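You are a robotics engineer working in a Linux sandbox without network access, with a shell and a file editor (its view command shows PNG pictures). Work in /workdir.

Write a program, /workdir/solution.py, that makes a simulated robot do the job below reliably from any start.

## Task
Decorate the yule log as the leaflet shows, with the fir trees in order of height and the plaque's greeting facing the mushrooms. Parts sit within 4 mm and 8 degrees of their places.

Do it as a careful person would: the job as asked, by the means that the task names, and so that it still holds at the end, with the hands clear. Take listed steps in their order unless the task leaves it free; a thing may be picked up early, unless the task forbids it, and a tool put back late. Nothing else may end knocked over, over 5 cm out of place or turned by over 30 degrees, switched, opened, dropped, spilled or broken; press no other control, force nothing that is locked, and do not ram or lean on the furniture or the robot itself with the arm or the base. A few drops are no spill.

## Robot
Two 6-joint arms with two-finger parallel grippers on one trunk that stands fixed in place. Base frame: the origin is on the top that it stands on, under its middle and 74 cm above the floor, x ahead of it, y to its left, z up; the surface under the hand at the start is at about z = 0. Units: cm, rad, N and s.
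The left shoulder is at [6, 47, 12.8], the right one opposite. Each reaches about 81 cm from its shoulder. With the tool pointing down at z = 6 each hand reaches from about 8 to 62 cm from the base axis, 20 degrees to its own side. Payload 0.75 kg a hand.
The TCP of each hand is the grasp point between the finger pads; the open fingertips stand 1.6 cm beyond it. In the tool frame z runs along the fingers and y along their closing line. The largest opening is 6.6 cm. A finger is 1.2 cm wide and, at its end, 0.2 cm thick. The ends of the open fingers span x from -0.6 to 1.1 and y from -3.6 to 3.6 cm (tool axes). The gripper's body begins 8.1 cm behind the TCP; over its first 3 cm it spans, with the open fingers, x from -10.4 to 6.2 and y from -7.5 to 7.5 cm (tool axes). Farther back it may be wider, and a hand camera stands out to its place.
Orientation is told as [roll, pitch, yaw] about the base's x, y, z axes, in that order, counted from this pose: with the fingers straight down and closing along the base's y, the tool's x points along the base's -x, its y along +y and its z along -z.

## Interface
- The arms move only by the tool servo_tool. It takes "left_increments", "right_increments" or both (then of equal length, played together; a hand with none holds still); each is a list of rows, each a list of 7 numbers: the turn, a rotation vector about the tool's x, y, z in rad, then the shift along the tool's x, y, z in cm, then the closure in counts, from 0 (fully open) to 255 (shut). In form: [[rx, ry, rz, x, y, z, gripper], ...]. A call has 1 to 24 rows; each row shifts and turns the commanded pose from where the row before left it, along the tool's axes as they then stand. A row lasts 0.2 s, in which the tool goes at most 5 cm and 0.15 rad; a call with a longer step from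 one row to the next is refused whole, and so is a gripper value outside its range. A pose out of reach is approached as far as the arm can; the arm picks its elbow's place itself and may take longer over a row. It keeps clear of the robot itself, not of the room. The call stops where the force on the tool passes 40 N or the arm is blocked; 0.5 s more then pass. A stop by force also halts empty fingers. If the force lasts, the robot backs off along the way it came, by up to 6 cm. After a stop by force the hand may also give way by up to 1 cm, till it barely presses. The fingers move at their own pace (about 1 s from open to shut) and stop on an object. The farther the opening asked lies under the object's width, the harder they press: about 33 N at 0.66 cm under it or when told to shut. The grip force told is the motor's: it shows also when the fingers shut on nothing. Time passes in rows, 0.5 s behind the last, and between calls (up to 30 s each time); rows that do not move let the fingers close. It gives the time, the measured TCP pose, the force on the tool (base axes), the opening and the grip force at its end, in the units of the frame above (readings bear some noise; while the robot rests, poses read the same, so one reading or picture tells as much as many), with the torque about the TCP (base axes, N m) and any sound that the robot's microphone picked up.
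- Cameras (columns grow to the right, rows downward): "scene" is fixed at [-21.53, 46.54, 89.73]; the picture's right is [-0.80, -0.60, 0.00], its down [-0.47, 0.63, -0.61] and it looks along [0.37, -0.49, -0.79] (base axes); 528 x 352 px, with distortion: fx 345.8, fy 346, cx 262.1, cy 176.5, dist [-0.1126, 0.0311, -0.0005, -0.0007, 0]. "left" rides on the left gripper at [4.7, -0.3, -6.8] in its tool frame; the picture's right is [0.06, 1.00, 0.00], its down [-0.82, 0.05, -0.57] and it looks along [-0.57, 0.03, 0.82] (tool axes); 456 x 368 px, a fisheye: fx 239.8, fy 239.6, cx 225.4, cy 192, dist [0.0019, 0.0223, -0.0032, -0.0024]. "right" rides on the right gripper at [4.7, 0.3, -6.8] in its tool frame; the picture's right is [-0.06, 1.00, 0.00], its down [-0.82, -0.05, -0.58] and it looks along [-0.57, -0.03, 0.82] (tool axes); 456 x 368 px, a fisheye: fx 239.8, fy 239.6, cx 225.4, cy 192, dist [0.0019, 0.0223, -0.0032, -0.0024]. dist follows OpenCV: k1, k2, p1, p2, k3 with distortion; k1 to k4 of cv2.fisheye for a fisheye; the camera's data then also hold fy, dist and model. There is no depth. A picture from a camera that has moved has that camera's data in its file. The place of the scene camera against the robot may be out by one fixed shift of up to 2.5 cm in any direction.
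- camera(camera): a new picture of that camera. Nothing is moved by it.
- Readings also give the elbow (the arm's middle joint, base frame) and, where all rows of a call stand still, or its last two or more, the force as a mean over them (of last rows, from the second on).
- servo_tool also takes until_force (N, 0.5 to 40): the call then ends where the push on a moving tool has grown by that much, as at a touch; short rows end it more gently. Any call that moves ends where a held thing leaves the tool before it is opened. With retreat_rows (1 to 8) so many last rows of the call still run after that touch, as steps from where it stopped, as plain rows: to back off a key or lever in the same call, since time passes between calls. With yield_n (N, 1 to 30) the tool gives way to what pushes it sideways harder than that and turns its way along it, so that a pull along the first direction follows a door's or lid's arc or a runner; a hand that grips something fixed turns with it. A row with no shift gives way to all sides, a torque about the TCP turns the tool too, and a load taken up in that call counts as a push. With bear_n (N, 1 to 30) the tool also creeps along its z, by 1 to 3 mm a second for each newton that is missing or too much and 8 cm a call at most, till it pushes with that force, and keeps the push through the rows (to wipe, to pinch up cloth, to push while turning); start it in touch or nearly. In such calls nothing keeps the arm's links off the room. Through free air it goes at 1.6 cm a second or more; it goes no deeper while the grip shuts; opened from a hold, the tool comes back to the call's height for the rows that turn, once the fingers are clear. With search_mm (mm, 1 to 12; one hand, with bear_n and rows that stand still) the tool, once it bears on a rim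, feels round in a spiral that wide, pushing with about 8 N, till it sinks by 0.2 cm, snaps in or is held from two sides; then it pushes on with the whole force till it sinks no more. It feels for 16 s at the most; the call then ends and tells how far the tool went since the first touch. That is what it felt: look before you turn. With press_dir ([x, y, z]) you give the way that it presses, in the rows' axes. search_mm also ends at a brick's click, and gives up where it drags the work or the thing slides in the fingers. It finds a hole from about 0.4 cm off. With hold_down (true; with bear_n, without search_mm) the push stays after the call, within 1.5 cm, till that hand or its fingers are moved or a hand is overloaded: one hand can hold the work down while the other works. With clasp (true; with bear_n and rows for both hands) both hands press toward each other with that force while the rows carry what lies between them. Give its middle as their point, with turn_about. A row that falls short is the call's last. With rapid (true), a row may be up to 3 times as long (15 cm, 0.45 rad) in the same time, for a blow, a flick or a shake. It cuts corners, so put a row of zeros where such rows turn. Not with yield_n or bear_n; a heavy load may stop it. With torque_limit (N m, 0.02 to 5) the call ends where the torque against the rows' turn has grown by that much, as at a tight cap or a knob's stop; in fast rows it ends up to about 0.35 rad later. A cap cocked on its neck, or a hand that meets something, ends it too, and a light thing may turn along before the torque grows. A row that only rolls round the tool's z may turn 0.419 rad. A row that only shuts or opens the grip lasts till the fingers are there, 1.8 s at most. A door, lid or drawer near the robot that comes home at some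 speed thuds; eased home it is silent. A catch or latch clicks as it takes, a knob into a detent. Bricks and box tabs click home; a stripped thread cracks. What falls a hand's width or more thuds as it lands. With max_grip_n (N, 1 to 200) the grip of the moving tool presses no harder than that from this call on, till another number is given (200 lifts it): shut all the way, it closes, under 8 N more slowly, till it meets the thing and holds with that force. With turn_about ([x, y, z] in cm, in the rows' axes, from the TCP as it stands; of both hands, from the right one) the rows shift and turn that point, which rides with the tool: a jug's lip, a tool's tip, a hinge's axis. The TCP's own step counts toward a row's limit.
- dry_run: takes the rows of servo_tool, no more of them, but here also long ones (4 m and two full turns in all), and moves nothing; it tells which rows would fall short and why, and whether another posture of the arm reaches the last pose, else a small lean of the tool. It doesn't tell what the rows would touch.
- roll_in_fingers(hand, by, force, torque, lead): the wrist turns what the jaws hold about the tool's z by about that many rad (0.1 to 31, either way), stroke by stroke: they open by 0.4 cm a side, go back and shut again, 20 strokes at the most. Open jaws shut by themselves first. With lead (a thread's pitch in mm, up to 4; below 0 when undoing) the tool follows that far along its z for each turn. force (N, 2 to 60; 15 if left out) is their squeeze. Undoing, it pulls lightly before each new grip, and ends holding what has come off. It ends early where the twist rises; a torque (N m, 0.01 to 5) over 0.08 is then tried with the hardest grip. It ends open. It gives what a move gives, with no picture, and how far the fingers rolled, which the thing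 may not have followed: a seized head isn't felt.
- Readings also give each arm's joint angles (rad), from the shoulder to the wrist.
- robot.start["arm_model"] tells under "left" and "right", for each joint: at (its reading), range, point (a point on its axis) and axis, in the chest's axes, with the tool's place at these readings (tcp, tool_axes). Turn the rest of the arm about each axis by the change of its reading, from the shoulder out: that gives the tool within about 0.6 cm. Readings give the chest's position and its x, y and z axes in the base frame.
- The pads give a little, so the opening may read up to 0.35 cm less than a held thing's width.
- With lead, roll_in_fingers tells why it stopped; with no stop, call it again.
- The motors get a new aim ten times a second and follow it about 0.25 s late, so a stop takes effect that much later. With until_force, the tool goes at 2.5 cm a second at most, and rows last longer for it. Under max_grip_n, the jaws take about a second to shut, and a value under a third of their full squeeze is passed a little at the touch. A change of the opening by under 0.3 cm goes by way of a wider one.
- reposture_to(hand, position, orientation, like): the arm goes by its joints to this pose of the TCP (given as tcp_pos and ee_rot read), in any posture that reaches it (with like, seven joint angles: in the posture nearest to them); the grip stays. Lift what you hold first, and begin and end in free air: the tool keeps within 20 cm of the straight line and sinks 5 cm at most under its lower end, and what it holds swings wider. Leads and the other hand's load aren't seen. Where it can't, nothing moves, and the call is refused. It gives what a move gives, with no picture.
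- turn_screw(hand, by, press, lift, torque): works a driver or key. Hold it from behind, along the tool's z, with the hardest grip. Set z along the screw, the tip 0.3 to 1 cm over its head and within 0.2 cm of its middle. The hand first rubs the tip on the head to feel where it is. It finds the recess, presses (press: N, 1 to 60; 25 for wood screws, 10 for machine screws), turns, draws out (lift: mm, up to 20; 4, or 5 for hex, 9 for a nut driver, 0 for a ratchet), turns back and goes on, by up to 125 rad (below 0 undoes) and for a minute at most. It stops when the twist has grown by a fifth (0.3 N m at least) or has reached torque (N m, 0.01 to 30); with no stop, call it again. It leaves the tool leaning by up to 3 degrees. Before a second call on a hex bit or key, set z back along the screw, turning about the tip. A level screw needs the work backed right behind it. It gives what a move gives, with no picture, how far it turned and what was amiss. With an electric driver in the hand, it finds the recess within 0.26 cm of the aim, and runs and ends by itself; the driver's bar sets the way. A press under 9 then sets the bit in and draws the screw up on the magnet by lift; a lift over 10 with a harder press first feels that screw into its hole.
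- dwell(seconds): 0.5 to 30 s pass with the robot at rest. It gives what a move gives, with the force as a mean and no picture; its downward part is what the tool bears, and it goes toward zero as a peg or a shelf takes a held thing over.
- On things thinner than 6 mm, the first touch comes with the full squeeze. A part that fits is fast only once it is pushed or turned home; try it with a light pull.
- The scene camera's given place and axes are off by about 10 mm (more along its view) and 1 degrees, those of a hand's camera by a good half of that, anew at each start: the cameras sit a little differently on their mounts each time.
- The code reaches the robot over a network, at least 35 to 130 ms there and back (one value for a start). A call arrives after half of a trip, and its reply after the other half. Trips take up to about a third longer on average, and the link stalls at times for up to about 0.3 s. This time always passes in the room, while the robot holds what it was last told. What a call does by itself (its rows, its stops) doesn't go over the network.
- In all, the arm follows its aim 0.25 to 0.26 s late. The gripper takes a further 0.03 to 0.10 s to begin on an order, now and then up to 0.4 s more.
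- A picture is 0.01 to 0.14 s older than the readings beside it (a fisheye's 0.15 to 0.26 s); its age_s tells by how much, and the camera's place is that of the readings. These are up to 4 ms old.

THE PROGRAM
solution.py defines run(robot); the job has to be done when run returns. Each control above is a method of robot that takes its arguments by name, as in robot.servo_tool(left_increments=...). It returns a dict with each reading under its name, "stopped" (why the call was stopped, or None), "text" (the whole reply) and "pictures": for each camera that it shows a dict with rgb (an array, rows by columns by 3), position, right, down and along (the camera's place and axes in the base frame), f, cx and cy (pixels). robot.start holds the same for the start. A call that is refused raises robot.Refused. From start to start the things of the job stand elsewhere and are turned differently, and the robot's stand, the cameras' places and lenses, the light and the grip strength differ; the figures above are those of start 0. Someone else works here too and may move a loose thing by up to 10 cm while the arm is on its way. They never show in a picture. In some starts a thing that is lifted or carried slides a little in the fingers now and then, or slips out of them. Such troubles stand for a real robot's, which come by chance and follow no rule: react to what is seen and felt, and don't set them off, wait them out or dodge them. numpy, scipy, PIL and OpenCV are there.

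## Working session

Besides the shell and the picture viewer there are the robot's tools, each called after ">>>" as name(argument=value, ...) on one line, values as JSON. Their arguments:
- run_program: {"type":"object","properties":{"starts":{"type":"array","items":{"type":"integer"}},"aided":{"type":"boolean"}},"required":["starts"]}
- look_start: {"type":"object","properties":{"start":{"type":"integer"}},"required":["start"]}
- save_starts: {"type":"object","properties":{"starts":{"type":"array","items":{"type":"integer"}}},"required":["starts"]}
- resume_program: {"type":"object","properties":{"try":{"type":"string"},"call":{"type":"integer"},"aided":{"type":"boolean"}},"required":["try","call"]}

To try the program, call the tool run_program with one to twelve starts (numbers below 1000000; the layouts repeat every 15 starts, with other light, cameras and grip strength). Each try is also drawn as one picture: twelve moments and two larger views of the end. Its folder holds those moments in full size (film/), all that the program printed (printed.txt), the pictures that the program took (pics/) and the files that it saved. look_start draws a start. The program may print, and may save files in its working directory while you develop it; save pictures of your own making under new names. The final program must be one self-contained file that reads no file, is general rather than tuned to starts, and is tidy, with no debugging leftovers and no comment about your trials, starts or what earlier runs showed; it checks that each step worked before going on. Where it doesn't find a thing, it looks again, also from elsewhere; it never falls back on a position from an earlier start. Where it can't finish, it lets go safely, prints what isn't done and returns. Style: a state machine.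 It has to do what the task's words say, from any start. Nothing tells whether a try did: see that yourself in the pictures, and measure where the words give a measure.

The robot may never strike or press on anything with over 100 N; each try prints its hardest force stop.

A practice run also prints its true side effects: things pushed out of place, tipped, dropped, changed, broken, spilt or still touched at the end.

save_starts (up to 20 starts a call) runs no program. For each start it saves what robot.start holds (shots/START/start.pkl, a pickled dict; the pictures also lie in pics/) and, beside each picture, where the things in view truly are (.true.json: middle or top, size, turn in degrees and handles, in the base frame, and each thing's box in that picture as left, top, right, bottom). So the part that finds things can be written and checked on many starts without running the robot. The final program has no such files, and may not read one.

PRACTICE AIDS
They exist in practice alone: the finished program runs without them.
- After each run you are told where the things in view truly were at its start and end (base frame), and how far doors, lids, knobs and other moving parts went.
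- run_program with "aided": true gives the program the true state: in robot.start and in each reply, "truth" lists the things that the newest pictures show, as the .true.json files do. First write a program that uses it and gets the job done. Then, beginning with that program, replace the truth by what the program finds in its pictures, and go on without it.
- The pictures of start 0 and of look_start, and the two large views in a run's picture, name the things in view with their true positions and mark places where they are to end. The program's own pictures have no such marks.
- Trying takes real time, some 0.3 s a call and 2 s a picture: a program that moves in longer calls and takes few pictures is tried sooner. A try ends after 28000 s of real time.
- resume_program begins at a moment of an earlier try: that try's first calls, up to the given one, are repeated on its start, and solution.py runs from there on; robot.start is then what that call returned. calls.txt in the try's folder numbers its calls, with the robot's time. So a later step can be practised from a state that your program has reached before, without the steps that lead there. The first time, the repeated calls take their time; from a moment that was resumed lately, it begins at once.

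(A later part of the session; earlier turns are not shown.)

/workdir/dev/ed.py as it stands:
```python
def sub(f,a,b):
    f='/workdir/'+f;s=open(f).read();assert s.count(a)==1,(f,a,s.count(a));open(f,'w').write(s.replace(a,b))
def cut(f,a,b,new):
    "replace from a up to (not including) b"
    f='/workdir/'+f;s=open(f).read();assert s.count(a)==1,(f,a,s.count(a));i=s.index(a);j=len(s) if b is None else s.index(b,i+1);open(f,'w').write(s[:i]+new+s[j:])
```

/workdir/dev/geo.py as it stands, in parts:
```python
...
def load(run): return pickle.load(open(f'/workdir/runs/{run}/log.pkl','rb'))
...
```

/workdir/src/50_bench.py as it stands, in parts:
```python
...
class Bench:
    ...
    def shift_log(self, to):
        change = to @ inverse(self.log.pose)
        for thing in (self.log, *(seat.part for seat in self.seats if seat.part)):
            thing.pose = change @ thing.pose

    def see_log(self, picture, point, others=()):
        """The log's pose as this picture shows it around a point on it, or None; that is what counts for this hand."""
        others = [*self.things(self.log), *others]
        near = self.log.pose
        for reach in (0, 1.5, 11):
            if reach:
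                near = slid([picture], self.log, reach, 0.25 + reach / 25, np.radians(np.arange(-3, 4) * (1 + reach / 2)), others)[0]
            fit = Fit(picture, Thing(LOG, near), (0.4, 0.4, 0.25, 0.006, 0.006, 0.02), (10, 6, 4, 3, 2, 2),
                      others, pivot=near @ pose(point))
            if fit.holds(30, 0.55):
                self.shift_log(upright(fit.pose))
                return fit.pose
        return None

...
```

>>> run_program(starts=[30,31,32,33,34,35,37,38,40,41,42,43], aided=true)

```text
start 30: the program ran to its end; ended at 1240 s after 623 calls; force stops 0; side effects: none; picture: runs/016_start30/film.png
truly, at the start (base frame, cm): chocolate end plate middle [20.1, 35.7, 4.6], turned -55.0 degrees; chocolate end plate middle [23.2, 31.1, 4.6], turned -55.0 degrees; greeting plaque middle [26.4, 26.6, 2.7], turned 35.0 degrees; tall fir tree middle [26.6, -35.3, 4.8], turned 81.0 degrees; medium fir tree middle [25.6, -41.9, 4.3], turned 81.0 degrees; small fir tree middle [27.6, -28.8, 3.9], turned 81.0 degrees; mushroom stem middle [0.4, 20.5, 1.7], turned 91.0 degrees; mushroom cap middle [3.6, -23.5, 0.9], turned 105.0 degrees; mushroom stem middle [11.6, 25.3, 1.7], turned 114.0 degrees; mushroom cap middle [16.9, -22.5, 0.9], turned 101.0 degrees; mushroom stem middle [2.6, 16.5, 1.7], turned 102.0 degrees; mushroom cap middle [2.9, -34.5, 0.9], turned 72.0 degrees; yule log leaflet middle [34.6, -2.1, 14.5], turned -90.0 degrees; yule log middle [16.5, -2.2, 3.8], turned -90.0 degrees; tree block middle [26.6, -35.3, 1.5], turned -99.0 degrees; chocolate rack middle [23.2, 31.1, 0.9], turned -55.0 degrees
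truly, at the end (base frame, cm): chocolate end plate middle [19.1, -15.2, 4.8], turned -90.0 degrees; chocolate end plate middle [19.0, 10.5, 4.8], turned -90.0 degrees; greeting plaque middle [19.1, -9.5, 8.5], turned -90.0 degrees; tall fir tree middle [19.0, 7.0, 9.4], turned -90.0 degrees; medium fir tree middle [19.0, 1.8, 8.9], turned 75.0 degrees; small fir tree middle [19.1, -2.7, 8.5], turned 59.0 degrees; mushroom stem middle [11.5, 6.2, 2.5], turned 135.0 degrees; mushroom cap middle [11.1, 0.3, 4.3], turned -2.0 degrees; mushroom stem middle [11.2, 0.2, 2.5], turned 159.0 degrees; mushroom cap middle [11.5, 6.3, 4.3], turned 9.0 degrees; mushroom stem middle [11.5, -10.8, 2.5], turned -17.0 degrees; mushroom cap middle [11.4, -10.7, 4.3], turned -170.0 degrees; tree block middle [26.2, -35.6, 1.5], turned -99.0 degrees; chocolate rack middle [23.3, 31.1, 0.9], turned -55.0 degrees; yule log leaflet middle [34.6, -2.1, 14.5], turned -90.0 degrees; yule log middle [16.5, -2.3, 3.8], turned -90.0 degrees
survey  the left arm cannot reach its goal
inspect middle cap the small fir tree does not sit in its place
skip small fir tree
inspect small fir tree the left end plate does not sit in its place
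skip left end plate
inspect left end plate the right end plate does not sit in its place
skip right end plate
The yule log is decorated.

start 31: the program ran to its end; ended at 1374 s after 664 calls; force stops 0; side effects: none; picture: runs/016_start31/film.png
truly, at the start (base frame, cm): chocolate end plate middle [27.1, 35.0, 4.6], turned -76.0 degrees; chocolate end plate middle [28.5, 29.7, 4.6], turned -76.0 degrees; greeting plaque middle [29.8, 24.3, 2.7], turned 14.0 degrees; tall fir tree middle [28.0, -36.1, 4.8], turned 114.0 degrees; medium fir tree middle [30.7, -42.1, 4.3], turned 114.0 degrees; small fir tree middle [25.3, -30.1, 3.9], turned 114.0 degrees; mushroom stem middle [18.8, 32.4, 1.7], turned 119.0 degrees; mushroom cap middle [22.5, -22.3, 0.9], turned 91.0 degrees; mushroom cap middle [10.8, -23.7, 0.9], turned 91.0 degrees; mushroom stem middle [16.9, 19.1, 1.7], turned 90.0 degrees; mushroom cap middle [11.2, -32.2, 0.9], turned 112.0 degrees; yule log leaflet middle [35.2, -2.6, 14.5], turned -90.0 degrees; yule log middle [16.5, -2.2, 3.8], turned -90.0 degrees; chocolate rack middle [28.5, 29.7, 0.9], turned -76.0 degrees; tree block middle [28.0, -36.1, 1.5], turned -66.0 degrees
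truly, at the end (base frame, cm): chocolate end plate middle [19.0, 10.5, 4.8], turned -90.0 degrees; chocolate end plate middle [19.1, -15.1, 4.8], turned 90.0 degrees; greeting plaque middle [19.2, -9.6, 8.5], turned -90.0 degrees; tall fir tree middle [19.1, 7.1, 9.4], turned -89.0 degrees; medium fir tree middle [19.2, 1.9, 8.9], turned 121.0 degrees; small fir tree middle [19.1, -2.5, 8.5], turned -136.0 degrees; mushroom stem middle [11.2, 0.3, 2.5], turned 121.0 degrees; mushroom cap middle [11.2, 0.4, 4.3], turned -87.0 degrees; mushroom cap middle [11.6, 6.3, 4.3], turned -13.0 degrees; mushroom stem middle [11.5, -10.7, 2.5], turned -177.0 degrees; mushroom cap middle [11.5, -10.7, 4.3], turned -83.0 degrees; tree block middle [27.9, -36.1, 1.5], turned -66.0 degrees; chocolate rack middle [28.4, 29.7, 0.9], turned -76.0 degrees; yule log leaflet middle [35.2, -2.6, 14.5], turned -90.0 degrees; yule log middle [16.5, -2.3, 3.8], turned -90.0 degrees
fetch left stem the stem is not where it was
inspect right cap the plaque does not sit in its place
skip plaque
inspect plaque the left end plate does not sit in its place
skip left end plate
inspect left end plate the right end plate does not sit in its place
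skip right end plate
The yule log is decorated.

start 32: the program ran to its end; ended at 1125 s after 554 calls; force stops 0; side effects: none; picture: runs/016_start32/film.png
truly, at the start (base frame, cm): chocolate end plate middle [17.2, 30.7, 4.6], turned -84.0 degrees; chocolate end plate middle [17.8, 25.2, 4.6], turned -84.0 degrees; greeting plaque middle [18.5, 19.7, 2.7], turned 6.0 degrees; tall fir tree middle [25.6, -36.2, 4.8], turned 69.0 degrees; medium fir tree middle [23.3, -42.3, 4.3], turned 69.0 degrees; small fir tree middle [28.0, -30.0, 3.9], turned 69.0 degrees; mushroom stem middle [1.1, 22.3, 1.7], turned 116.0 degrees; mushroom cap middle [11.6, -22.5, 0.9], turned 89.0 degrees; mushroom stem middle [4.9, 28.8, 1.7], turned 110.0 degrees; mushroom cap middle [10.2, -31.1, 0.9], turned 109.0 degrees; mushroom stem middle [1.7, 11.7, 1.7], turned 85.0 degrees; mushroom cap middle [4.2, -31.7, 0.9], turned 69.0 degrees; yule log leaflet middle [36.8, 0.6, 14.5], turned -91.0 degrees; yule log middle [16.5, -2.2, 3.8], turned -90.0 degrees; tree block middle [25.6, -36.2, 1.5], turned -111.0 degrees; chocolate rack middle [17.8, 25.2, 0.9], turned -84.0 degrees
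truly, at the end (base frame, cm): chocolate end plate middle [19.2, -15.0, 4.8], turned -90.0 degrees; chocolate end plate middle [19.0, 10.6, 4.8], turned -90.0 degrees; greeting plaque middle [19.1, -9.4, 8.5], turned -90.0 degrees; tall fir tree middle [19.1, 7.1, 9.4], turned -90.0 degrees; medium fir tree middle [19.1, 2.0, 8.9], turned -74.0 degrees; small fir tree middle [19.1, -2.5, 8.5], turned -121.0 degrees; mushroom stem middle [11.6, -10.7, 2.5], turned -109.0 degrees; mushroom cap middle [11.6, 6.3, 4.3], turned 90.0 degrees; mushroom stem middle [11.2, 0.3, 2.5], turned -144.0 degrees; mushroom cap middle [11.3, 0.4, 4.3], turned 64.0 degrees; mushroom stem middle [11.5, 6.3, 2.5], turned -124.0 degrees; mushroom cap middle [11.6, -10.7, 4.3], turned -155.0 degrees; tree block middle [25.3, -36.3, 1.5], turned -111.0 degrees; chocolate rack middle [17.8, 25.2, 0.9], turned -83.0 degrees; yule log middle [16.5, -2.2, 3.8], turned -90.0 degrees; yule log leaflet middle [36.8, 0.6, 14.5], turned -91.0 degrees
inspect right cap the left cap does not sit in its place
skip left cap
inspect left cap the left end plate does not sit in its place
skip left end plate
inspect left end plate the right end plate does not sit in its place
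skip right end plate
The yule log is decorated.

start 33: the program ran to its end; ended at 1080 s after 537 calls; force stops 0; side effects: none; picture: runs/016_start33/film.png
truly, at the start (base frame, cm): chocolate end plate middle [26.2, 36.7, 4.6], turned -69.0 degrees; chocolate end plate middle [28.2, 31.5, 4.6], turned -69.0 degrees; greeting plaque middle [30.2, 26.4, 2.7], turned 21.0 degrees; tall fir tree middle [20.0, -30.9, 4.8], turned 76.0 degrees; medium fir tree middle [18.3, -37.2, 4.3], turned 76.0 degrees; small fir tree middle [21.6, -24.5, 3.9], turned 76.0 degrees; mushroom stem middle [1.2, 30.7, 1.7], turned 54.0 degrees; mushroom cap middle [7.6, -19.1, 0.9], turned 126.0 degrees; mushroom stem middle [13.8, 24.5, 1.7], turned 68.0 degrees; mushroom cap middle [7.4, -26.2, 0.9], turned 77.0 degrees; mushroom stem middle [4.2, 19.5, 1.7], turned 120.0 degrees; mushroom cap middle [-0.1, -30.8, 0.9], turned 75.0 degrees; chocolate rack middle [28.2, 31.5, 0.9], turned -69.0 degrees; yule log leaflet middle [35.9, -3.6, 14.5], turned -93.0 degrees; tree block middle [20.0, -30.9, 1.5], turned -104.0 degrees; yule log middle [16.5, 2.8, 3.8], turned -90.0 degrees
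truly, at the end (base frame, cm): chocolate end plate middle [19.2, 15.4, 4.8], turned 90.0 degrees; chocolate end plate middle [19.0, -10.3, 4.8], turned 90.0 degrees; greeting plaque middle [19.1, -4.7, 8.5], turned -90.0 degrees; tall fir tree middle [19.0, 11.9, 9.4], turned -105.0 degrees; medium fir tree middle [19.1, 6.8, 8.9], turned 29.0 degrees; small fir tree middle [19.1, 2.2, 8.5], turned -151.0 degrees; mushroom stem middle [11.5, -5.9, 2.5], turned 144.0 degrees; mushroom cap middle [11.6, 11.0, 4.3], turned -144.0 degrees; mushroom stem middle [11.5, 11.0, 2.5], turned 68.0 degrees; mushroom cap middle [11.5, -5.8, 4.3], turned -88.0 degrees; mushroom stem middle [11.2, 5.1, 2.5], turned -90.0 degrees; mushroom cap middle [11.3, 5.2, 4.3], turned -59.0 degrees; tree block middle [19.9, -31.1, 1.5], turned -105.0 degrees; chocolate rack middle [28.2, 31.6, 0.9], turned -68.0 degrees; yule log leaflet middle [35.9, -3.6, 14.5], turned -93.0 degrees; yule log middle [16.5, 2.6, 3.8], turned -90.0 degrees
inspect left cap the left cap does not sit in its place
skip left cap
inspect left cap the left end plate does not sit in its place
skip left end plate
inspect left end plate the right end plate does not sit in its place
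skip right end plate
The yule log is decorated.

start 34: the program ran to its end; ended at 1424 s after 692 calls; force stops 0; side effects: none; picture: runs/016_start34/film.png
truly, at the start (base frame, cm): chocolate end plate middle [18.2, 32.7, 4.6], turned -82.0 degrees; chocolate end plate middle [19.0, 27.3, 4.6], turned -82.0 degrees; greeting plaque middle [19.8, 21.8, 2.7], turned 8.0 degrees; tall fir tree middle [22.5, -34.3, 4.8], turned 80.0 degrees; medium fir tree middle [21.4, -40.8, 4.3], turned 80.0 degrees; small fir tree middle [23.6, -27.8, 3.9], turned 80.0 degrees; mushroom stem middle [9.9, 31.8, 1.7], turned 64.0 degrees; mushroom cap middle [13.7, -23.9, 0.9], turned 108.0 degrees; mushroom stem middle [3.5, 27.3, 1.7], turned 90.0 degrees; mushroom cap middle [4.3, -31.9, 0.9], turned 52.0 degrees; mushroom stem middle [2.2, 8.0, 1.7], turned 103.0 degrees; mushroom cap middle [11.0, -30.2, 0.9], turned 93.0 degrees; yule log leaflet middle [36.2, 1.4, 14.5], turned -92.0 degrees; yule log middle [16.5, -2.2, 3.8], turned -90.0 degrees; tree block middle [22.5, -34.3, 1.5], turned -100.0 degrees; chocolate rack middle [19.0, 27.3, 0.9], turned -82.0 degrees
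truly, at the end (base frame, cm): chocolate end plate middle [19.1, 10.6, 4.8], turned 90.0 degrees; chocolate end plate middle [18.9, -15.1, 4.8], turned 90.0 degrees; greeting plaque middle [19.0, -9.5, 8.5], turned -90.0 degrees; tall fir tree middle [19.0, 7.1, 9.4], turned -91.0 degrees; medium fir tree middle [19.0, 2.0, 8.9], turned 58.0 degrees; small fir tree middle [19.0, -2.5, 8.5], turned 43.0 degrees; mushroom stem middle [11.5, 6.3, 2.5], turned -57.0 degrees; mushroom cap middle [11.2, 0.4, 4.3], turned 18.0 degrees; mushroom stem middle [11.2, 0.3, 2.5], turned 163.0 degrees; mushroom cap middle [14.1, -9.2, 2.5], turned 82.0 degrees; mushroom stem middle [10.6, -10.4, 2.3], turned -102.0 degrees; mushroom cap middle [11.4, 6.3, 4.3], turned 69.0 degrees; tree block middle [22.2, -34.4, 1.5], turned -100.0 degrees; chocolate rack middle [19.0, 27.4, 0.9], turned -81.0 degrees; yule log middle [16.4, -2.2, 3.8], turned -90.0 degrees; yule log leaflet middle [36.2, 1.4, 14.5], turned -92.0 degrees
fetch right stem the right arm was stopped: out of reach
carry right stem the left arm finds no clear way
verify right cap the right cap does not sit in its place
skip right cap
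inspect right cap the medium fir tree does not sit in its place
skip medium fir tree
inspect medium fir tree the left end plate does not sit in its place
skip left end plate
inspect left end plate the right end plate does not sit in its place
skip right end plate
The yule log is decorated.

start 35: the program ran to its end; ended at 1191 s after 583 calls; force stops 0; side effects: none; picture: runs/016_start35/film.png
truly, at the start (base frame, cm): chocolate end plate middle [16.5, 32.6, 4.6], turned -79.0 degrees; chocolate end plate middle [17.6, 27.2, 4.6], turned -79.0 degrees; greeting plaque middle [18.6, 21.8, 2.7], turned 11.0 degrees; tall fir tree middle [25.0, -34.8, 4.8], turned 68.0 degrees; medium fir tree middle [22.6, -40.9, 4.3], turned 68.0 degrees; small fir tree middle [27.5, -28.7, 3.9], turned 68.0 degrees; mushroom stem middle [2.0, 29.9, 1.7], turned 93.0 degrees; mushroom cap middle [14.7, -22.5, 0.9], turned 128.0 degrees; mushroom stem middle [2.8, 25.3, 1.7], turned 99.0 degrees; mushroom cap middle [7.0, -32.2, 0.9], turned 87.0 degrees; mushroom stem middle [4.0, 17.6, 1.7], turned 94.0 degrees; mushroom cap middle [14.2, -35.0, 0.9], turned 99.0 degrees; yule log leaflet middle [34.6, -1.6, 14.5], turned -89.0 degrees; yule log middle [16.5, -2.2, 3.8], turned -90.0 degrees; tree block middle [25.0, -34.8, 1.5], turned -112.0 degrees; chocolate rack middle [17.6, 27.2, 0.9], turned -79.0 degrees
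truly, at the end (base frame, cm): chocolate end plate middle [19.0, -15.1, 4.8], turned -90.0 degrees; chocolate end plate middle [19.0, 10.6, 4.8], turned -90.0 degrees; greeting plaque middle [19.1, -9.5, 8.5], turned -90.0 degrees; tall fir tree middle [19.1, 7.0, 9.4], turned -90.0 degrees; medium fir tree middle [19.2, 2.0, 8.9], turned 30.0 degrees; small fir tree middle [19.1, -2.6, 8.5], turned -179.0 degrees; mushroom stem middle [11.3, 0.3, 2.5], turned 169.0 degrees; mushroom cap middle [11.7, 6.3, 4.3], turned 39.0 degrees; mushroom cap middle [11.6, -10.7, 4.3], turned -122.0 degrees; mushroom stem middle [11.5, -10.7, 2.5], turned -12.0 degrees; mushroom cap middle [11.2, 0.3, 4.3], turned 39.0 degrees; tree block middle [25.1, -34.8, 1.5], turned -112.0 degrees; chocolate rack middle [17.5, 27.6, 0.9], turned -79.0 degrees; yule log middle [16.5, -2.3, 3.8], turned -90.0 degrees; yule log leaflet middle [34.6, -1.6, 14.5], turned -89.0 degrees
fetch left stem the stem is not where it was
inspect right cap the plaque does not sit in its place
skip plaque
inspect plaque the left end plate does not sit in its place
skip left end plate
inspect left end plate the right end plate does not sit in its place
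skip right end plate
The yule log is decorated.

start 37: the program ran to its end; ended at 1162 s after 556 calls; force stops 0; side effects: none; picture: runs/016_start37/film.png
truly, at the start (base frame, cm): chocolate end plate middle [17.6, 37.2, 4.6], turned -93.0 degrees; chocolate end plate middle [17.4, 31.7, 4.6], turned -93.0 degrees; greeting plaque middle [17.1, 26.2, 2.7], turned -3.0 degrees; tall fir tree middle [20.2, -31.2, 4.8], turned 104.0 degrees; medium fir tree middle [21.8, -37.6, 4.3], turned 104.0 degrees; small fir tree middle [18.6, -24.8, 3.9], turned 104.0 degrees; mushroom stem middle [-0.5, 20.9, 1.7], turned 126.0 degrees; mushroom cap middle [4.1, -17.2, 0.9], turned 68.0 degrees; mushroom stem middle [9.0, 27.8, 1.7], turned 121.0 degrees; mushroom cap middle [10.9, -32.7, 0.9], turned 52.0 degrees; mushroom stem middle [9.1, 21.5, 1.7], turned 118.0 degrees; mushroom cap middle [2.5, -34.3, 0.9], turned 88.0 degrees; yule log leaflet middle [36.2, -8.0, 14.5], turned -88.0 degrees; yule log middle [16.5, -2.2, 3.8], turned -90.0 degrees; tree block middle [20.2, -31.2, 1.5], turned -76.0 degrees; chocolate rack middle [17.4, 31.7, 0.9], turned -93.0 degrees
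truly, at the end (base frame, cm): chocolate end plate middle [19.1, 10.5, 4.8], turned 90.0 degrees; chocolate end plate middle [19.2, -15.1, 4.8], turned -90.0 degrees; greeting plaque middle [19.1, -9.6, 8.5], turned -90.0 degrees; tall fir tree middle [19.1, 7.0, 9.4], turned -90.0 degrees; medium fir tree middle [19.1, 1.9, 8.9], turned 75.0 degrees; small fir tree middle [19.1, -2.6, 8.5], turned 90.0 degrees; mushroom stem middle [11.5, 6.3, 2.5], turned 171.0 degrees; mushroom cap middle [11.6, 6.3, 4.3], turned -39.0 degrees; mushroom stem middle [11.2, 0.3, 2.5], turned -148.0 degrees; mushroom cap middle [11.2, 0.4, 4.3], turned -23.0 degrees; mushroom stem middle [11.6, -10.7, 2.5], turned 57.0 degrees; mushroom cap middle [11.6, -10.6, 4.3], turned -139.0 degrees; tree block middle [20.2, -31.3, 1.5], turned -76.0 degrees; chocolate rack middle [17.4, 31.7, 0.9], turned -93.0 degrees; yule log leaflet middle [36.2, -8.0, 14.5], turned -88.0 degrees; yule log middle [16.5, -2.3, 3.8], turned -90.0 degrees
inspect right cap the left cap does not sit in its place
skip left cap
inspect left cap the left end plate does not sit in its place
skip left end plate
inspect left end plate the right end plate does not sit in its place
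skip right end plate
The yule log is decorated.

start 38: the program ran to its end; ended at 1220 s after 598 calls; force stops 0; side effects: none; picture: runs/016_start38/film.png
truly, at the start (base frame, cm): chocolate end plate middle [20.2, 37.1, 4.6], turned -92.0 degrees; chocolate end plate middle [20.0, 31.6, 4.6], turned -92.0 degrees; greeting plaque middle [19.7, 26.1, 2.7], turned -2.0 degrees; tall fir tree middle [22.3, -30.2, 4.8], turned 80.0 degrees; medium fir tree middle [21.2, -36.8, 4.3], turned 80.0 degrees; small fir tree middle [23.4, -23.7, 3.9], turned 80.0 degrees; mushroom stem middle [0.5, 25.3, 1.7], turned 59.0 degrees; mushroom cap middle [13.1, -22.7, 0.9], turned 122.0 degrees; mushroom stem middle [3.6, 30.7, 1.7], turned 76.0 degrees; mushroom cap middle [8.6, -33.9, 0.9], turned 94.0 degrees; mushroom stem middle [1.5, 18.2, 1.7], turned 126.0 degrees; mushroom cap middle [1.2, -29.4, 0.9], turned 107.0 degrees; yule log leaflet middle [34.5, 2.7, 14.5], turned -87.0 degrees; yule log middle [16.5, -2.2, 3.8], turned -90.0 degrees; tree block middle [22.3, -30.2, 1.5], turned -100.0 degrees; chocolate rack middle [20.0, 31.6, 0.9], turned -92.0 degrees
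truly, at the end (base frame, cm): chocolate end plate middle [19.0, -15.1, 4.8], turned -90.0 degrees; chocolate end plate middle [19.0, 10.5, 4.8], turned 90.0 degrees; greeting plaque middle [19.1, -9.6, 8.5], turned -90.0 degrees; tall fir tree middle [19.1, 7.0, 9.4], turned -90.0 degrees; medium fir tree middle [19.1, 1.9, 8.9], turned 59.0 degrees; small fir tree middle [19.1, -2.6, 8.5], turned 75.0 degrees; mushroom cap middle [11.2, 0.4, 4.3], turned 64.0 degrees; mushroom stem middle [11.2, 0.3, 2.5], turned 151.0 degrees; mushroom cap middle [11.5, -10.6, 4.3], turned -114.0 degrees; mushroom stem middle [11.5, -10.7, 2.5], turned -144.0 degrees; mushroom cap middle [11.4, 6.2, 4.3], turned 18.0 degrees; tree block middle [22.0, -30.6, 1.5], turned -100.0 degrees; chocolate rack middle [20.0, 31.7, 0.9], turned -92.0 degrees; yule log leaflet middle [34.5, 2.7, 14.5], turned -87.0 degrees; yule log middle [16.5, -2.3, 3.8], turned -90.0 degrees
fetch right stem the stem is not where it was
inspect middle cap the left cap does not sit in its place
skip left cap
inspect left cap the left end plate does not sit in its place
skip left end plate
inspect left end plate the right end plate does not sit in its place
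skip right end plate
The yule log is decorated.

start 40: the program ran to its end; ended at 1353 s after 664 calls; force stops 0; side effects: none; picture: runs/016_start40/film.png
truly, at the start (base frame, cm): chocolate end plate middle [16.1, 32.0, 4.6], turned -90.0 degrees; chocolate end plate middle [16.1, 26.5, 4.6], turned -90.0 degrees; greeting plaque middle [16.2, 21.0, 2.7], turned 0.0 degrees; tall fir tree middle [19.9, -32.5, 4.8], turned 90.0 degrees; medium fir tree middle [19.8, -39.1, 4.3], turned 90.0 degrees; small fir tree middle [19.9, -25.9, 3.9], turned 90.0 degrees; mushroom stem middle [5.8, 31.3, 1.7], turned 111.0 degrees; mushroom cap middle [2.1, -17.8, 0.9], turned 110.0 degrees; mushroom stem middle [1.1, 18.9, 1.7], turned 78.0 degrees; mushroom cap middle [2.4, -30.3, 0.9], turned 60.0 degrees; mushroom stem middle [2.0, 8.3, 1.7], turned 123.0 degrees; mushroom cap middle [11.1, -34.8, 0.9], turned 94.0 degrees; yule log leaflet middle [35.4, 1.6, 14.5], turned -90.0 degrees; chocolate rack middle [16.1, 26.5, 0.9], turned -90.0 degrees; yule log middle [16.5, -2.2, 3.8], turned -90.0 degrees; tree block middle [19.9, -32.5, 1.5], turned -90.0 degrees
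truly, at the end (base frame, cm): chocolate end plate middle [19.1, -15.1, 4.8], turned -90.0 degrees; chocolate end plate middle [19.1, 10.6, 4.8], turned -90.0 degrees; greeting plaque middle [19.1, -9.4, 8.5], turned -90.0 degrees; tall fir tree middle [19.1, 7.1, 9.4], turned -90.0 degrees; medium fir tree middle [19.1, 2.0, 8.9], turned 59.0 degrees; small fir tree middle [19.1, -2.5, 8.5], turned 178.0 degrees; mushroom stem middle [11.2, 0.3, 2.5], turned 171.0 degrees; mushroom cap middle [11.2, 0.4, 4.3], turned 39.0 degrees; mushroom stem middle [11.5, -10.7, 2.5], turned -146.0 degrees; mushroom cap middle [2.4, -30.3, 0.9], turned 60.0 degrees; mushroom stem middle [11.5, 6.2, 2.5], turned -128.0 degrees; mushroom cap middle [11.5, -10.6, 4.3], turned 50.0 degrees; tree block middle [19.7, -32.4, 1.5], turned -91.0 degrees; chocolate rack middle [16.1, 26.5, 0.9], turned -90.0 degrees; yule log middle [16.5, -2.2, 3.8], turned -90.0 degrees; yule log leaflet middle [35.4, 1.6, 14.5], turned -90.0 degrees
fetch right stem the stem is not where it was
carry right cap the log is not where it was
fetch left cap the right arm was stopped: out of reach
fetch left cap the right arm was stopped: out of reach
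skip left cap
inspect right cap the middle cap does not sit in its place
fetch middle cap the right arm was stopped: out of reach
fetch middle cap the right arm was stopped: out of reach
skip middle cap
inspect middle cap the left end plate does not sit in its place
skip left end plate
inspect left end plate the right end plate does not sit in its place
skip right end plate
The yule log is decorated.

start 41: the program ran to its end; ended at 1369 s after 672 calls; force stops 0; side effects: none; picture: runs/016_start41/film.png
truly, at the start (base frame, cm): chocolate end plate middle [16.8, 35.2, 4.6], turned -72.0 degrees; chocolate end plate middle [18.4, 29.9, 4.6], turned -72.0 degrees; greeting plaque middle [20.1, 24.7, 2.7], turned 18.0 degrees; tall fir tree middle [20.1, -31.7, 4.8], turned 85.0 degrees; medium fir tree middle [19.5, -38.3, 4.3], turned 85.0 degrees; small fir tree middle [20.7, -25.1, 3.9], turned 85.0 degrees; mushroom stem middle [2.5, 32.4, 1.7], turned 69.0 degrees; mushroom cap middle [3.9, -24.3, 0.9], turned 110.0 degrees; mushroom stem middle [7.8, 26.6, 1.7], turned 62.0 degrees; mushroom cap middle [10.0, -29.1, 0.9], turned 120.0 degrees; mushroom stem middle [5.0, 13.8, 1.7], turned 128.0 degrees; mushroom cap middle [0.1, -34.2, 0.9], turned 65.0 degrees; yule log leaflet middle [34.0, -7.8, 14.5], turned -92.0 degrees; yule log middle [16.5, -2.2, 3.8], turned -90.0 degrees; chocolate rack middle [18.4, 29.9, 0.9], turned -72.0 degrees; tree block middle [20.1, -31.7, 1.5], turned -95.0 degrees
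truly, at the end (base frame, cm): chocolate end plate middle [19.0, -15.1, 4.8], turned -90.0 degrees; chocolate end plate middle [19.0, 10.6, 4.8], turned 90.0 degrees; greeting plaque middle [19.1, -9.5, 8.5], turned -90.0 degrees; tall fir tree middle [19.1, 7.0, 9.4], turned -90.0 degrees; medium fir tree middle [19.1, 1.9, 8.9], turned -75.0 degrees; small fir tree middle [19.1, -2.5, 8.5], turned -180.0 degrees; mushroom stem middle [11.5, 6.2, 2.5], turned -4.0 degrees; mushroom cap middle [11.5, -10.6, 4.3], turned -24.0 degrees; mushroom stem middle [11.2, 0.3, 2.5], turned 123.0 degrees; mushroom cap middle [11.2, 0.4, 4.3], turned 75.0 degrees; mushroom stem middle [11.5, -10.7, 2.5], turned 8.0 degrees; mushroom cap middle [-0.5, -34.0, 0.9], turned 64.0 degrees; tree block middle [20.0, -31.9, 1.5], turned -96.0 degrees; chocolate rack middle [18.4, 30.0, 0.9], turned -72.0 degrees; yule log leaflet middle [34.0, -7.8, 14.5], turned -92.0 degrees; yule log middle [16.5, -2.3, 3.8], turned -90.0 degrees
fetch right cap the right arm was stopped: out of reach
recover right cap ); the commanded pose is now the measured one
recover right cap ); the commanded pose is now the measured one
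recover right cap ); the commanded pose is now the measured one
skip left cap
inspect right cap the right cap does not sit in its place
fetch right cap the right arm was stopped: out of reach
carry right cap the log is not where it was
carry right cap the log is not where it was
carry right cap the log is not where it was
fetch right cap the right arm was stopped: out of reach
skip right cap
inspect right cap the left end plate does not sit in its place
skip left end plate
inspect left end plate the right end plate does not sit in its place
skip right end plate
The yule log is decorated.

start 42: the program ran to its end; ended at 1312 s after 625 calls; force stops 0; side effects: none; picture: runs/016_start42/film.png
truly, at the start (base frame, cm): chocolate end plate middle [20.5, 30.8, 4.6], turned -111.0 degrees; chocolate end plate middle [18.6, 25.6, 4.6], turned -111.0 degrees; greeting plaque middle [16.7, 20.5, 2.7], turned -21.0 degrees; tall fir tree middle [22.9, -35.9, 4.8], turned 83.0 degrees; medium fir tree middle [22.1, -42.5, 4.3], turned 83.0 degrees; small fir tree middle [23.7, -29.4, 3.9], turned 83.0 degrees; mushroom stem middle [0.9, 32.6, 1.7], turned 66.0 degrees; mushroom cap middle [4.2, -19.8, 0.9], turned 72.0 degrees; mushroom stem middle [1.0, 19.4, 1.7], turned 99.0 degrees; mushroom cap middle [3.1, -33.2, 0.9], turned 76.0 degrees; mushroom stem middle [-0.4, 13.7, 1.7], turned 115.0 degrees; mushroom cap middle [11.5, -35.9, 0.9], turned 96.0 degrees; yule log leaflet middle [35.6, 3.3, 14.5], turned -86.0 degrees; yule log middle [16.5, -2.2, 3.8], turned -90.0 degrees; tree block middle [22.9, -35.9, 1.5], turned -97.0 degrees; chocolate rack middle [18.6, 25.6, 0.9], turned -111.0 degrees
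truly, at the end (base frame, cm): chocolate end plate middle [19.0, 10.6, 4.8], turned -90.0 degrees; chocolate end plate middle [19.1, -15.1, 4.8], turned 90.0 degrees; greeting plaque middle [19.1, -9.5, 8.5], turned -90.0 degrees; tall fir tree middle [19.1, 7.0, 9.4], turned -90.0 degrees; medium fir tree middle [19.2, 1.9, 8.9], turned -46.0 degrees; small fir tree middle [19.2, -2.6, 8.5], turned -136.0 degrees; mushroom cap middle [11.6, 6.4, 4.3], turned 12.0 degrees; mushroom stem middle [11.2, 0.2, 2.5], turned -169.0 degrees; mushroom cap middle [11.3, 0.3, 4.3], turned -28.0 degrees; mushroom stem middle [11.6, -10.7, 2.5], turned -124.0 degrees; mushroom cap middle [11.6, -10.6, 4.3], turned 81.0 degrees; tree block middle [23.0, -35.9, 1.5], turned -97.0 degrees; chocolate rack middle [18.6, 25.8, 0.9], turned -110.0 degrees; yule log leaflet middle [35.6, 3.3, 14.5], turned -86.0 degrees; yule log middle [16.5, -2.3, 3.8], turned -90.0 degrees
survey  the left arm cannot reach its goal
fetch right stem the stem is not where it was
insert right cap the log is not where it was
inspect right cap the small fir tree does not sit in its place
skip small fir tree
inspect small fir tree the left end plate does not sit in its place
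skip left end plate
inspect left end plate the right end plate does not sit in its place
skip right end plate
The yule log is decorated.

start 43: the program ran to its end; ended at 1217 s after 574 calls; force stops 0; side effects: none; picture: runs/016_start43/film.png
truly, at the start (base frame, cm): chocolate end plate middle [18.6, 29.8, 4.6], turned -81.0 degrees; chocolate end plate middle [19.4, 24.4, 4.6], turned -81.0 degrees; greeting plaque middle [20.3, 18.9, 2.7], turned 9.0 degrees; tall fir tree middle [21.8, -34.1, 4.8], turned 71.0 degrees; medium fir tree middle [19.7, -40.4, 4.3], turned 71.0 degrees; small fir tree middle [23.9, -27.9, 3.9], turned 71.0 degrees; mushroom stem middle [9.1, 33.0, 1.7], turned 90.0 degrees; mushroom cap middle [1.7, -21.0, 0.9], turned 109.0 degrees; mushroom stem middle [-0.6, 26.1, 1.7], turned 105.0 degrees; mushroom cap middle [9.2, -22.7, 0.9], turned 108.0 degrees; mushroom stem middle [-1.4, 10.5, 1.7], turned 77.0 degrees; mushroom cap middle [8.4, -28.9, 0.9], turned 83.0 degrees; yule log leaflet middle [34.8, 5.6, 14.5], turned -87.0 degrees; tree block middle [21.8, -34.1, 1.5], turned -109.0 degrees; chocolate rack middle [19.4, 24.4, 0.9], turned -81.0 degrees; yule log middle [16.5, -2.2, 3.8], turned -90.0 degrees
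truly, at the end (base frame, cm): chocolate end plate middle [19.1, 10.5, 4.8], turned 90.0 degrees; chocolate end plate middle [19.2, -15.1, 4.8], turned 90.0 degrees; greeting plaque middle [19.1, -9.6, 8.5], turned -90.0 degrees; tall fir tree middle [19.1, 7.0, 9.4], turned -89.0 degrees; medium fir tree middle [19.2, 1.9, 8.9], turned -60.0 degrees; small fir tree middle [19.1, -2.6, 8.5], turned 45.0 degrees; mushroom cap middle [11.5, -10.7, 4.3], turned 94.0 degrees; mushroom stem middle [11.6, -10.7, 2.5], turned -156.0 degrees; mushroom cap middle [11.3, 0.4, 4.3], turned 48.0 degrees; mushroom stem middle [11.2, 0.3, 2.5], turned 178.0 degrees; mushroom cap middle [11.6, 6.3, 4.3], turned 50.0 degrees; tree block middle [21.9, -34.3, 1.5], turned -108.0 degrees; chocolate rack middle [19.4, 24.5, 0.9], turned -81.0 degrees; yule log leaflet middle [34.8, 5.6, 14.5], turned -87.0 degrees; yule log middle [16.5, -2.3, 3.8], turned -90.0 degrees
fetch right stem the stem is not where it was
inspect right cap the left cap does not sit in its place
skip left cap
inspect left cap the left end plate does not sit in its place
skip left end plate
inspect left end plate the right end plate does not sit in its place
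skip right end plate
The yule log is decorated.
```

```bash
cd /workdir
grep -h "!!" runs/016*/trace.txt | cut -c1-260 | sed 's/[0-9.]\+/N/g' | sort | uniq -c | sort -rn | head; for s in 30 31 32 33 34 35 37 38 40 41 42 43; do echo $s $(grep -c "== insert" runs/016_start$s/trace.txt) $(grep "== insert" runs/016_start$s/trace.txt | cut -d' ' -f3-4 | uniq -c | awk '$1>1') $(grep -m1 "== inspect" runs/016_start$s/trace.txt | cut -d' ' -f5-); done; grep -A70 -m1 "== inspect" runs/016_start32/trace.txt | tail -32 | cut -c1-140
```

```text
      8   !! ["right hand out of reach, approached as far as the arm can: row N (row N: the arm would meet the robot's body; short by N cm and N rad)"]
      3   !! stopped in row N (right hand): the arm was blocked (arm near the robot's body); the commanded pose is now the measured one
30 17 4 tall fir 3 plaque cpu cpu 92 t 1002.6
31 15 2 middle stem 2 left stem 2 right stem cpu 118 t 1124.9
32 13 2 right stem cpu 84 t 885.4
33 12 cpu 77 t 846.9
34 12 cpu 116 t 1180.7
35 12 cpu 93 t 948.9
37 13 2 tall fir cpu 86 t 910.5
38 12 cpu 89 t 976.5
40 11 cpu 109 t 1038.7
41 11 cpu 86 t 895.2
42 13 cpu 100 t 1069.7
43 12 cpu 88 t 957.3
    fit plaque 27/30 mm [ 0.43 -0.67 -0.15] deg [ 0.18 -0.51  1.06]
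    fit log 34/47 mm [ 0.78 -0.95 -1.26] deg [ 0.05 -0.15 -0.62]
    fit plaque 24/24 mm [-0.41 -0.42 -0.05] deg [ 0.23 -0.32  0.22]
    fit plaque 24/24 mm [-0.24  0.13 -0.03] deg [ 1.2  -1.42 -0.46]
    fit log 1/7 mm [-1.18  0.54 -0.3 ] deg [ 0.02  0.   -0.26]
    fit log 3/10 mm [-1.52 -0.76  0.27] deg [ 0.   -0.01 -0.49]
    fit log 1/7 mm [-0.43  0.19 -0.11] deg [ 0.01  0.   -0.09]
    fit log 2/4 mm [-0.01  1.3   0.33] deg [-0.02 -0.01  0.14]
    fit log 2/4 mm [-0.01  2.85  0.32] deg [-0.04 -0.01  0.36]
    fit log 0/5 mm [0. 0. 0.] deg [0. 0. 0.]
  move right 8 by [  6.71 -21.15   5.77] miss mm [-1.07  0.39 -0.03] deg 0.9
  move left 10 by [ -8.28 -27.74 -11.64] miss mm [-0.83  1.27 -0.64] deg 0.6
  pic 99 left tcp [ 9.39  6.31 14.2 ] gap 6.6 believed [ 10.79 -10.77   4.18] truth cap [11.6, -10.7, 4.3] yaw -155.0 tilt 0 onlog [-4.9 -8.
  move left 7 by [ 1.04 -1.48  0.04] miss mm [-0.74 -1.15  0.52] deg 0.4
  pic 100 left tcp [10.35  4.71 14.3 ] gap 6.6 believed [ 10.79 -10.77   4.18] truth cap [11.6, -10.7, 4.3] yaw -155.0 tilt 0 onlog [-4.9 -8
  move left 11 by [-0.8   5.25 -0.79] miss mm [ 0.5  -0.23 -1.1 ] deg 0.8
  pic 101 left tcp [ 9.62  9.93 13.42] gap 6.6 believed [ 10.79 -10.77   4.18] truth cap [11.6, -10.7, 4.3] yaw -155.0 tilt 0 onlog [-4.9 -8
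    fit log 1/3 mm [-1.19  2.06  0.  ] deg [0.   0.   0.18]
    fit log 1/5 mm [-0.93  1.68  0.  ] deg [0.   0.   0.15]
    fit log 2/3 mm [-1.5   1.44 -0.15] deg [0.   0.   0.18]
    fit log 0/2 mm [0. 0. 0.] deg [0. 0. 0.]
    fit log 0/1 mm [0. 0. 0.] deg [0. 0. 0.]
    fit log 13/75 mm [3.63 2.38 0.47] deg [-0.02  0.01  0.18]
    fit log 2/7 mm [-0.44 -0.61  0.41] deg [-0.03 -0.   -0.04]
    fit log 3/7 mm [-1.31 -0.48  0.25] deg [-0.02  0.   -0.22]
    fit log 3/8 mm [-1.18  1.52  0.41] deg [-0.02  0.01  0.11]
## TROUBLE inspect right cap the left cap does not sit in its place
== recover right cap cpu 93 t 928.9
  move left 1 by [0. 0. 0.] miss mm [ 0.93 -0.13  0.76] deg 0.4
  move left 5 by [-0.   0.   4.5] miss mm [ 0.16  0.25 -0.75] deg 0.3
  move left 9 by [ 8.28 24.07  8.07] miss mm [-2.42 -1.63 -0.15] deg 1.6
  move right 1 by [0. 0. 0.] miss mm [-0.02  0.2   0.48] deg 0.2
```

```bash
cd /workdir/dev; python - <<'E'
from ed import *
cut('src/50_bench.py',"        change = to @ inverse","    def see_log","""        self.log.pose = to
        for seat in self.seats:
            if seat.part:
                seat.part.pose = to @ seat.local

""")
import pickle,numpy as np
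for s in (34,40,41,42):
    D=pickle.load(open(f'/workdir/runs/016_start{s}/log.pkl','rb'))
    print(s,[(n,p['seat'],'%.0e'%abs(np.linalg.det(T[:3,:3])-1)) for n,p in enumerate(D['pics']) for nm,T in p['things'] if nm=='LOG' and abs(np.linalg.det(T[:3,:3])-1)>1e-4][:12:2])
E
cd ..; for s in 34 40 41; do grep -B5 -A1 -m1 '!!' runs/016_start$s/trace.txt | cut -c1-180; done; grep -A12 -m1 "TROUBLE fetch right cap" runs/016_start41/trace.txt | cut -c1-200;  grep -B12 -A3 "finds no clear" runs/016_start34/trace.txt | cut -c1-160
```

```text
34 [(110, 'right cap', '4e-04'), (112, 'right cap', '4e-04'), (114, 'right cap', '4e-04'), (116, 'right cap', '5e-02'), (118, 'medium fir tree', '1e-01'), (120, 'medium fir tree', '1e-01')]
40 [(111, 'right cap', '2e-02'), (113, 'right cap', '2e-02'), (115, 'middle cap', '2e-02'), (117, 'middle cap', '2e-02'), (119, 'middle cap', '2e-02'), (121, 'middle cap', '2e-02')]
41 [(96, 'right cap', '3e-02'), (98, 'right cap', '3e-02'), (100, 'right cap', '7e-02'), (102, 'right cap', '7e-02'), (104, 'right cap', '7e-02'), (106, 'right cap', '7e-02')]
42 [(109, 'right cap', '1e-04'), (111, 'right cap', '7e-02'), (113, 'right cap', '7e-02'), (115, 'small fir tree', '7e-02'), (117, 'small fir tree', '7e-02'), (119, 'small fir tree', '7e-02')]
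  move right 2 by [-0.17 -0.07 -2.86] miss mm [2.61 1.6  2.41] deg 0.5
  move right 1 by [-0.26 -0.16 -0.24] miss mm [1.03 2.44 2.12] deg 0.7
  move right 1 by [-0.1  -0.24 -0.21] miss mm [0.27 0.04 0.55] deg 0.3
  pic 73 right tcp [2.48 8.31 4.09] gap 4.24 believed [2.22 8.18 1.49] truth stem [2.2, 8.0, 1.7] yaw 103.0 tilt 0
    fit stem 36/56 mm [2.17 0.62 0.15] deg [-0.03 -0.01  0.01]
  !! ["right hand out of reach, approached as far as the arm can: row 2 (row 2: the arm would meet the robot's body; short by 1.3 cm and 0.0 rad)"]
  move right 1 by [-0.07 -0.15 -1.63] miss mm [1.64 0.91 7.42] deg 0.4
  pic 87 right tcp [  2.25 -30.34   6.21] gap 5.58 believed [  2.36 -30.61   0.9 ] truth cap [2.4, -30.3, 0.9] yaw 60.0 tilt 0
    fit cap 48/48 mm [ 2.17 -0.26 -2.46] deg [ 0.   -0.01  0.01]
  move right 2 by [ 0.28 -0.09 -3.12] miss mm [ 0.24  0.09 -0.67] deg 0.3
  pic 88 right tcp [  2.41 -30.27   3.  ] gap 5.58 believed [  2.58 -30.64   0.65] truth cap [2.4, -30.3, 0.9] yaw 60.0 tilt 0
    fit cap 62/62 mm [-0.3  -0.08  0.04] deg [ 0. -0.  0.]
  !! ["right hand out of reach, approached as far as the arm can: row 2 (row 2: the arm would meet the robot's body; short by 0.6 cm and 0.0 rad)"]
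  move right 1 by [ 0.13 -0.19 -1.4 ] miss mm [-0.07  2.17  6.16] deg 0.4
== choose right stem cpu 65 t 707.4
== fetch right cap cpu 71 t 707.4
  move right 22 by [-11.36 -23.3   -1.6 ] miss mm [-1.78  2.47 -0.54] deg 1.0
  pic 78 right tcp [  0.3  -34.06   6.47] gap 5.57 believed [  0.41 -34.55   0.9 ] truth cap [0.1, -34.2, 0.9] yaw 65.0 tilt 0
    fit cap 52/52 mm [-1.52  0.74  1.08] deg [-0.    0.   -0.02]
  !! ["right hand out of reach, approached as far as the arm can: row 2 (row 2: the arm would meet the robot's body; short by 1.3 cm and 0.017 rad)"]
  move right 2 by [ 0.07 -0.22 -2.91] miss mm [-0.6   4.01 27.21] deg 1.2
## TROUBLE fetch right cap the right arm was stopped: out of reach
== recover right cap cpu 72 t 727.1
  move left 1 by [0. 0. 0.] miss mm [-0.89 -1.8   0.32] deg 0.8
  move right 1 by [0. 0. 0.] miss mm [-0.07 -1.24 -0.5 ] deg 0.2
  !! stopped in row 4 (right hand): the arm was blocked (arm near the robot's body); the commanded pose is now the measured one
  move right 5 by [-0.   0.   4.5] miss mm [ -0.04  -1.35 -40.43] deg 0.4
## TROUBLE recover right cap the right arm was stopped: stopped in row 4 (right hand): the arm was blocked (arm near the robot's body); the commanded pose is now the measured one
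== recover right cap cpu 72 t 733.7
  move left 1 by [0. 0. 0.] miss mm [-1.3  -0.91 -0.19] deg 0.7
  move right 1 by [0. 0. 0.] miss mm [ 0.   -0.41 -0.89] deg 0.1
  !! stopped in row 3 (right hand): the arm was blocked (arm near the robot's body); the commanded pose is now the measured one
  move right 5 by [-0.   0.   4.5] miss mm [  0.11  -0.29 -44.51] deg 0.3
## TROUBLE recover right cap the right arm was stopped: stopped in row 3 (right hand): the arm was blocked (arm near the robot's body); the commanded pose is now the measured one
  move left 1 by [-0.21  0.04  0.02] miss mm [ 1.   -0.1  -0.88] deg 0.4
  move left 1 by [-0.1   0.01  0.09] miss mm [ 1.19  0.14 -0.4 ] deg 0.7
  pic 78 left tcp [2.69 8.35 4.16] gap 4.29 believed [2.7  8.2  1.71] truth stem [2.2, 8.0, 1.7] yaw 103.0 tilt 0
    fit stem 54/54 mm [-0.36 -0.26  1.06] deg [0.   0.01 0.  ]
  move left 1 by [-0.12  0.04 -1.37] miss mm [ 1.19 -2.19  0.52] deg 0.4
  move left 1 by [-0.12  0.22 -0.05] miss mm [ 1.45 -1.13  0.3 ] deg 0.3
  move left 1 by [-0.15  0.11 -0.03] miss mm [ 0.74 -0.7   0.11] deg 0.2
  pic 79 left tcp [2.63 8.32 2.75] gap 1.92 believed [2.68 8.24 1.76] truth stem [2.2, 8.0, 1.7] yaw 103.0 tilt 0
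    fit stem 40/48 mm [-0.24 -0.04 -0.46] deg [-0.03  0.03  0.02]
    fit stem 39/47 mm [-0.25 -0.04 -0.45] deg [-0.01  0.26  0.01]
  move left 3 by [ 0.   -0.    1.76] miss mm [ 0.25  0.89 -1.05] deg 0.4
== carry right stem cpu 67 t 811.0
## TROUBLE carry right stem the left arm finds no clear way
== recover right stem cpu 86 t 811.0
  move right 1 by [0. 0. 0.] miss mm [ 0.52  0.51 -0.17] deg 0.2
  move left 3 by [ 0.   -0.    1.56] miss mm [ 0.19  0.29 -0.06] deg 0.3
```

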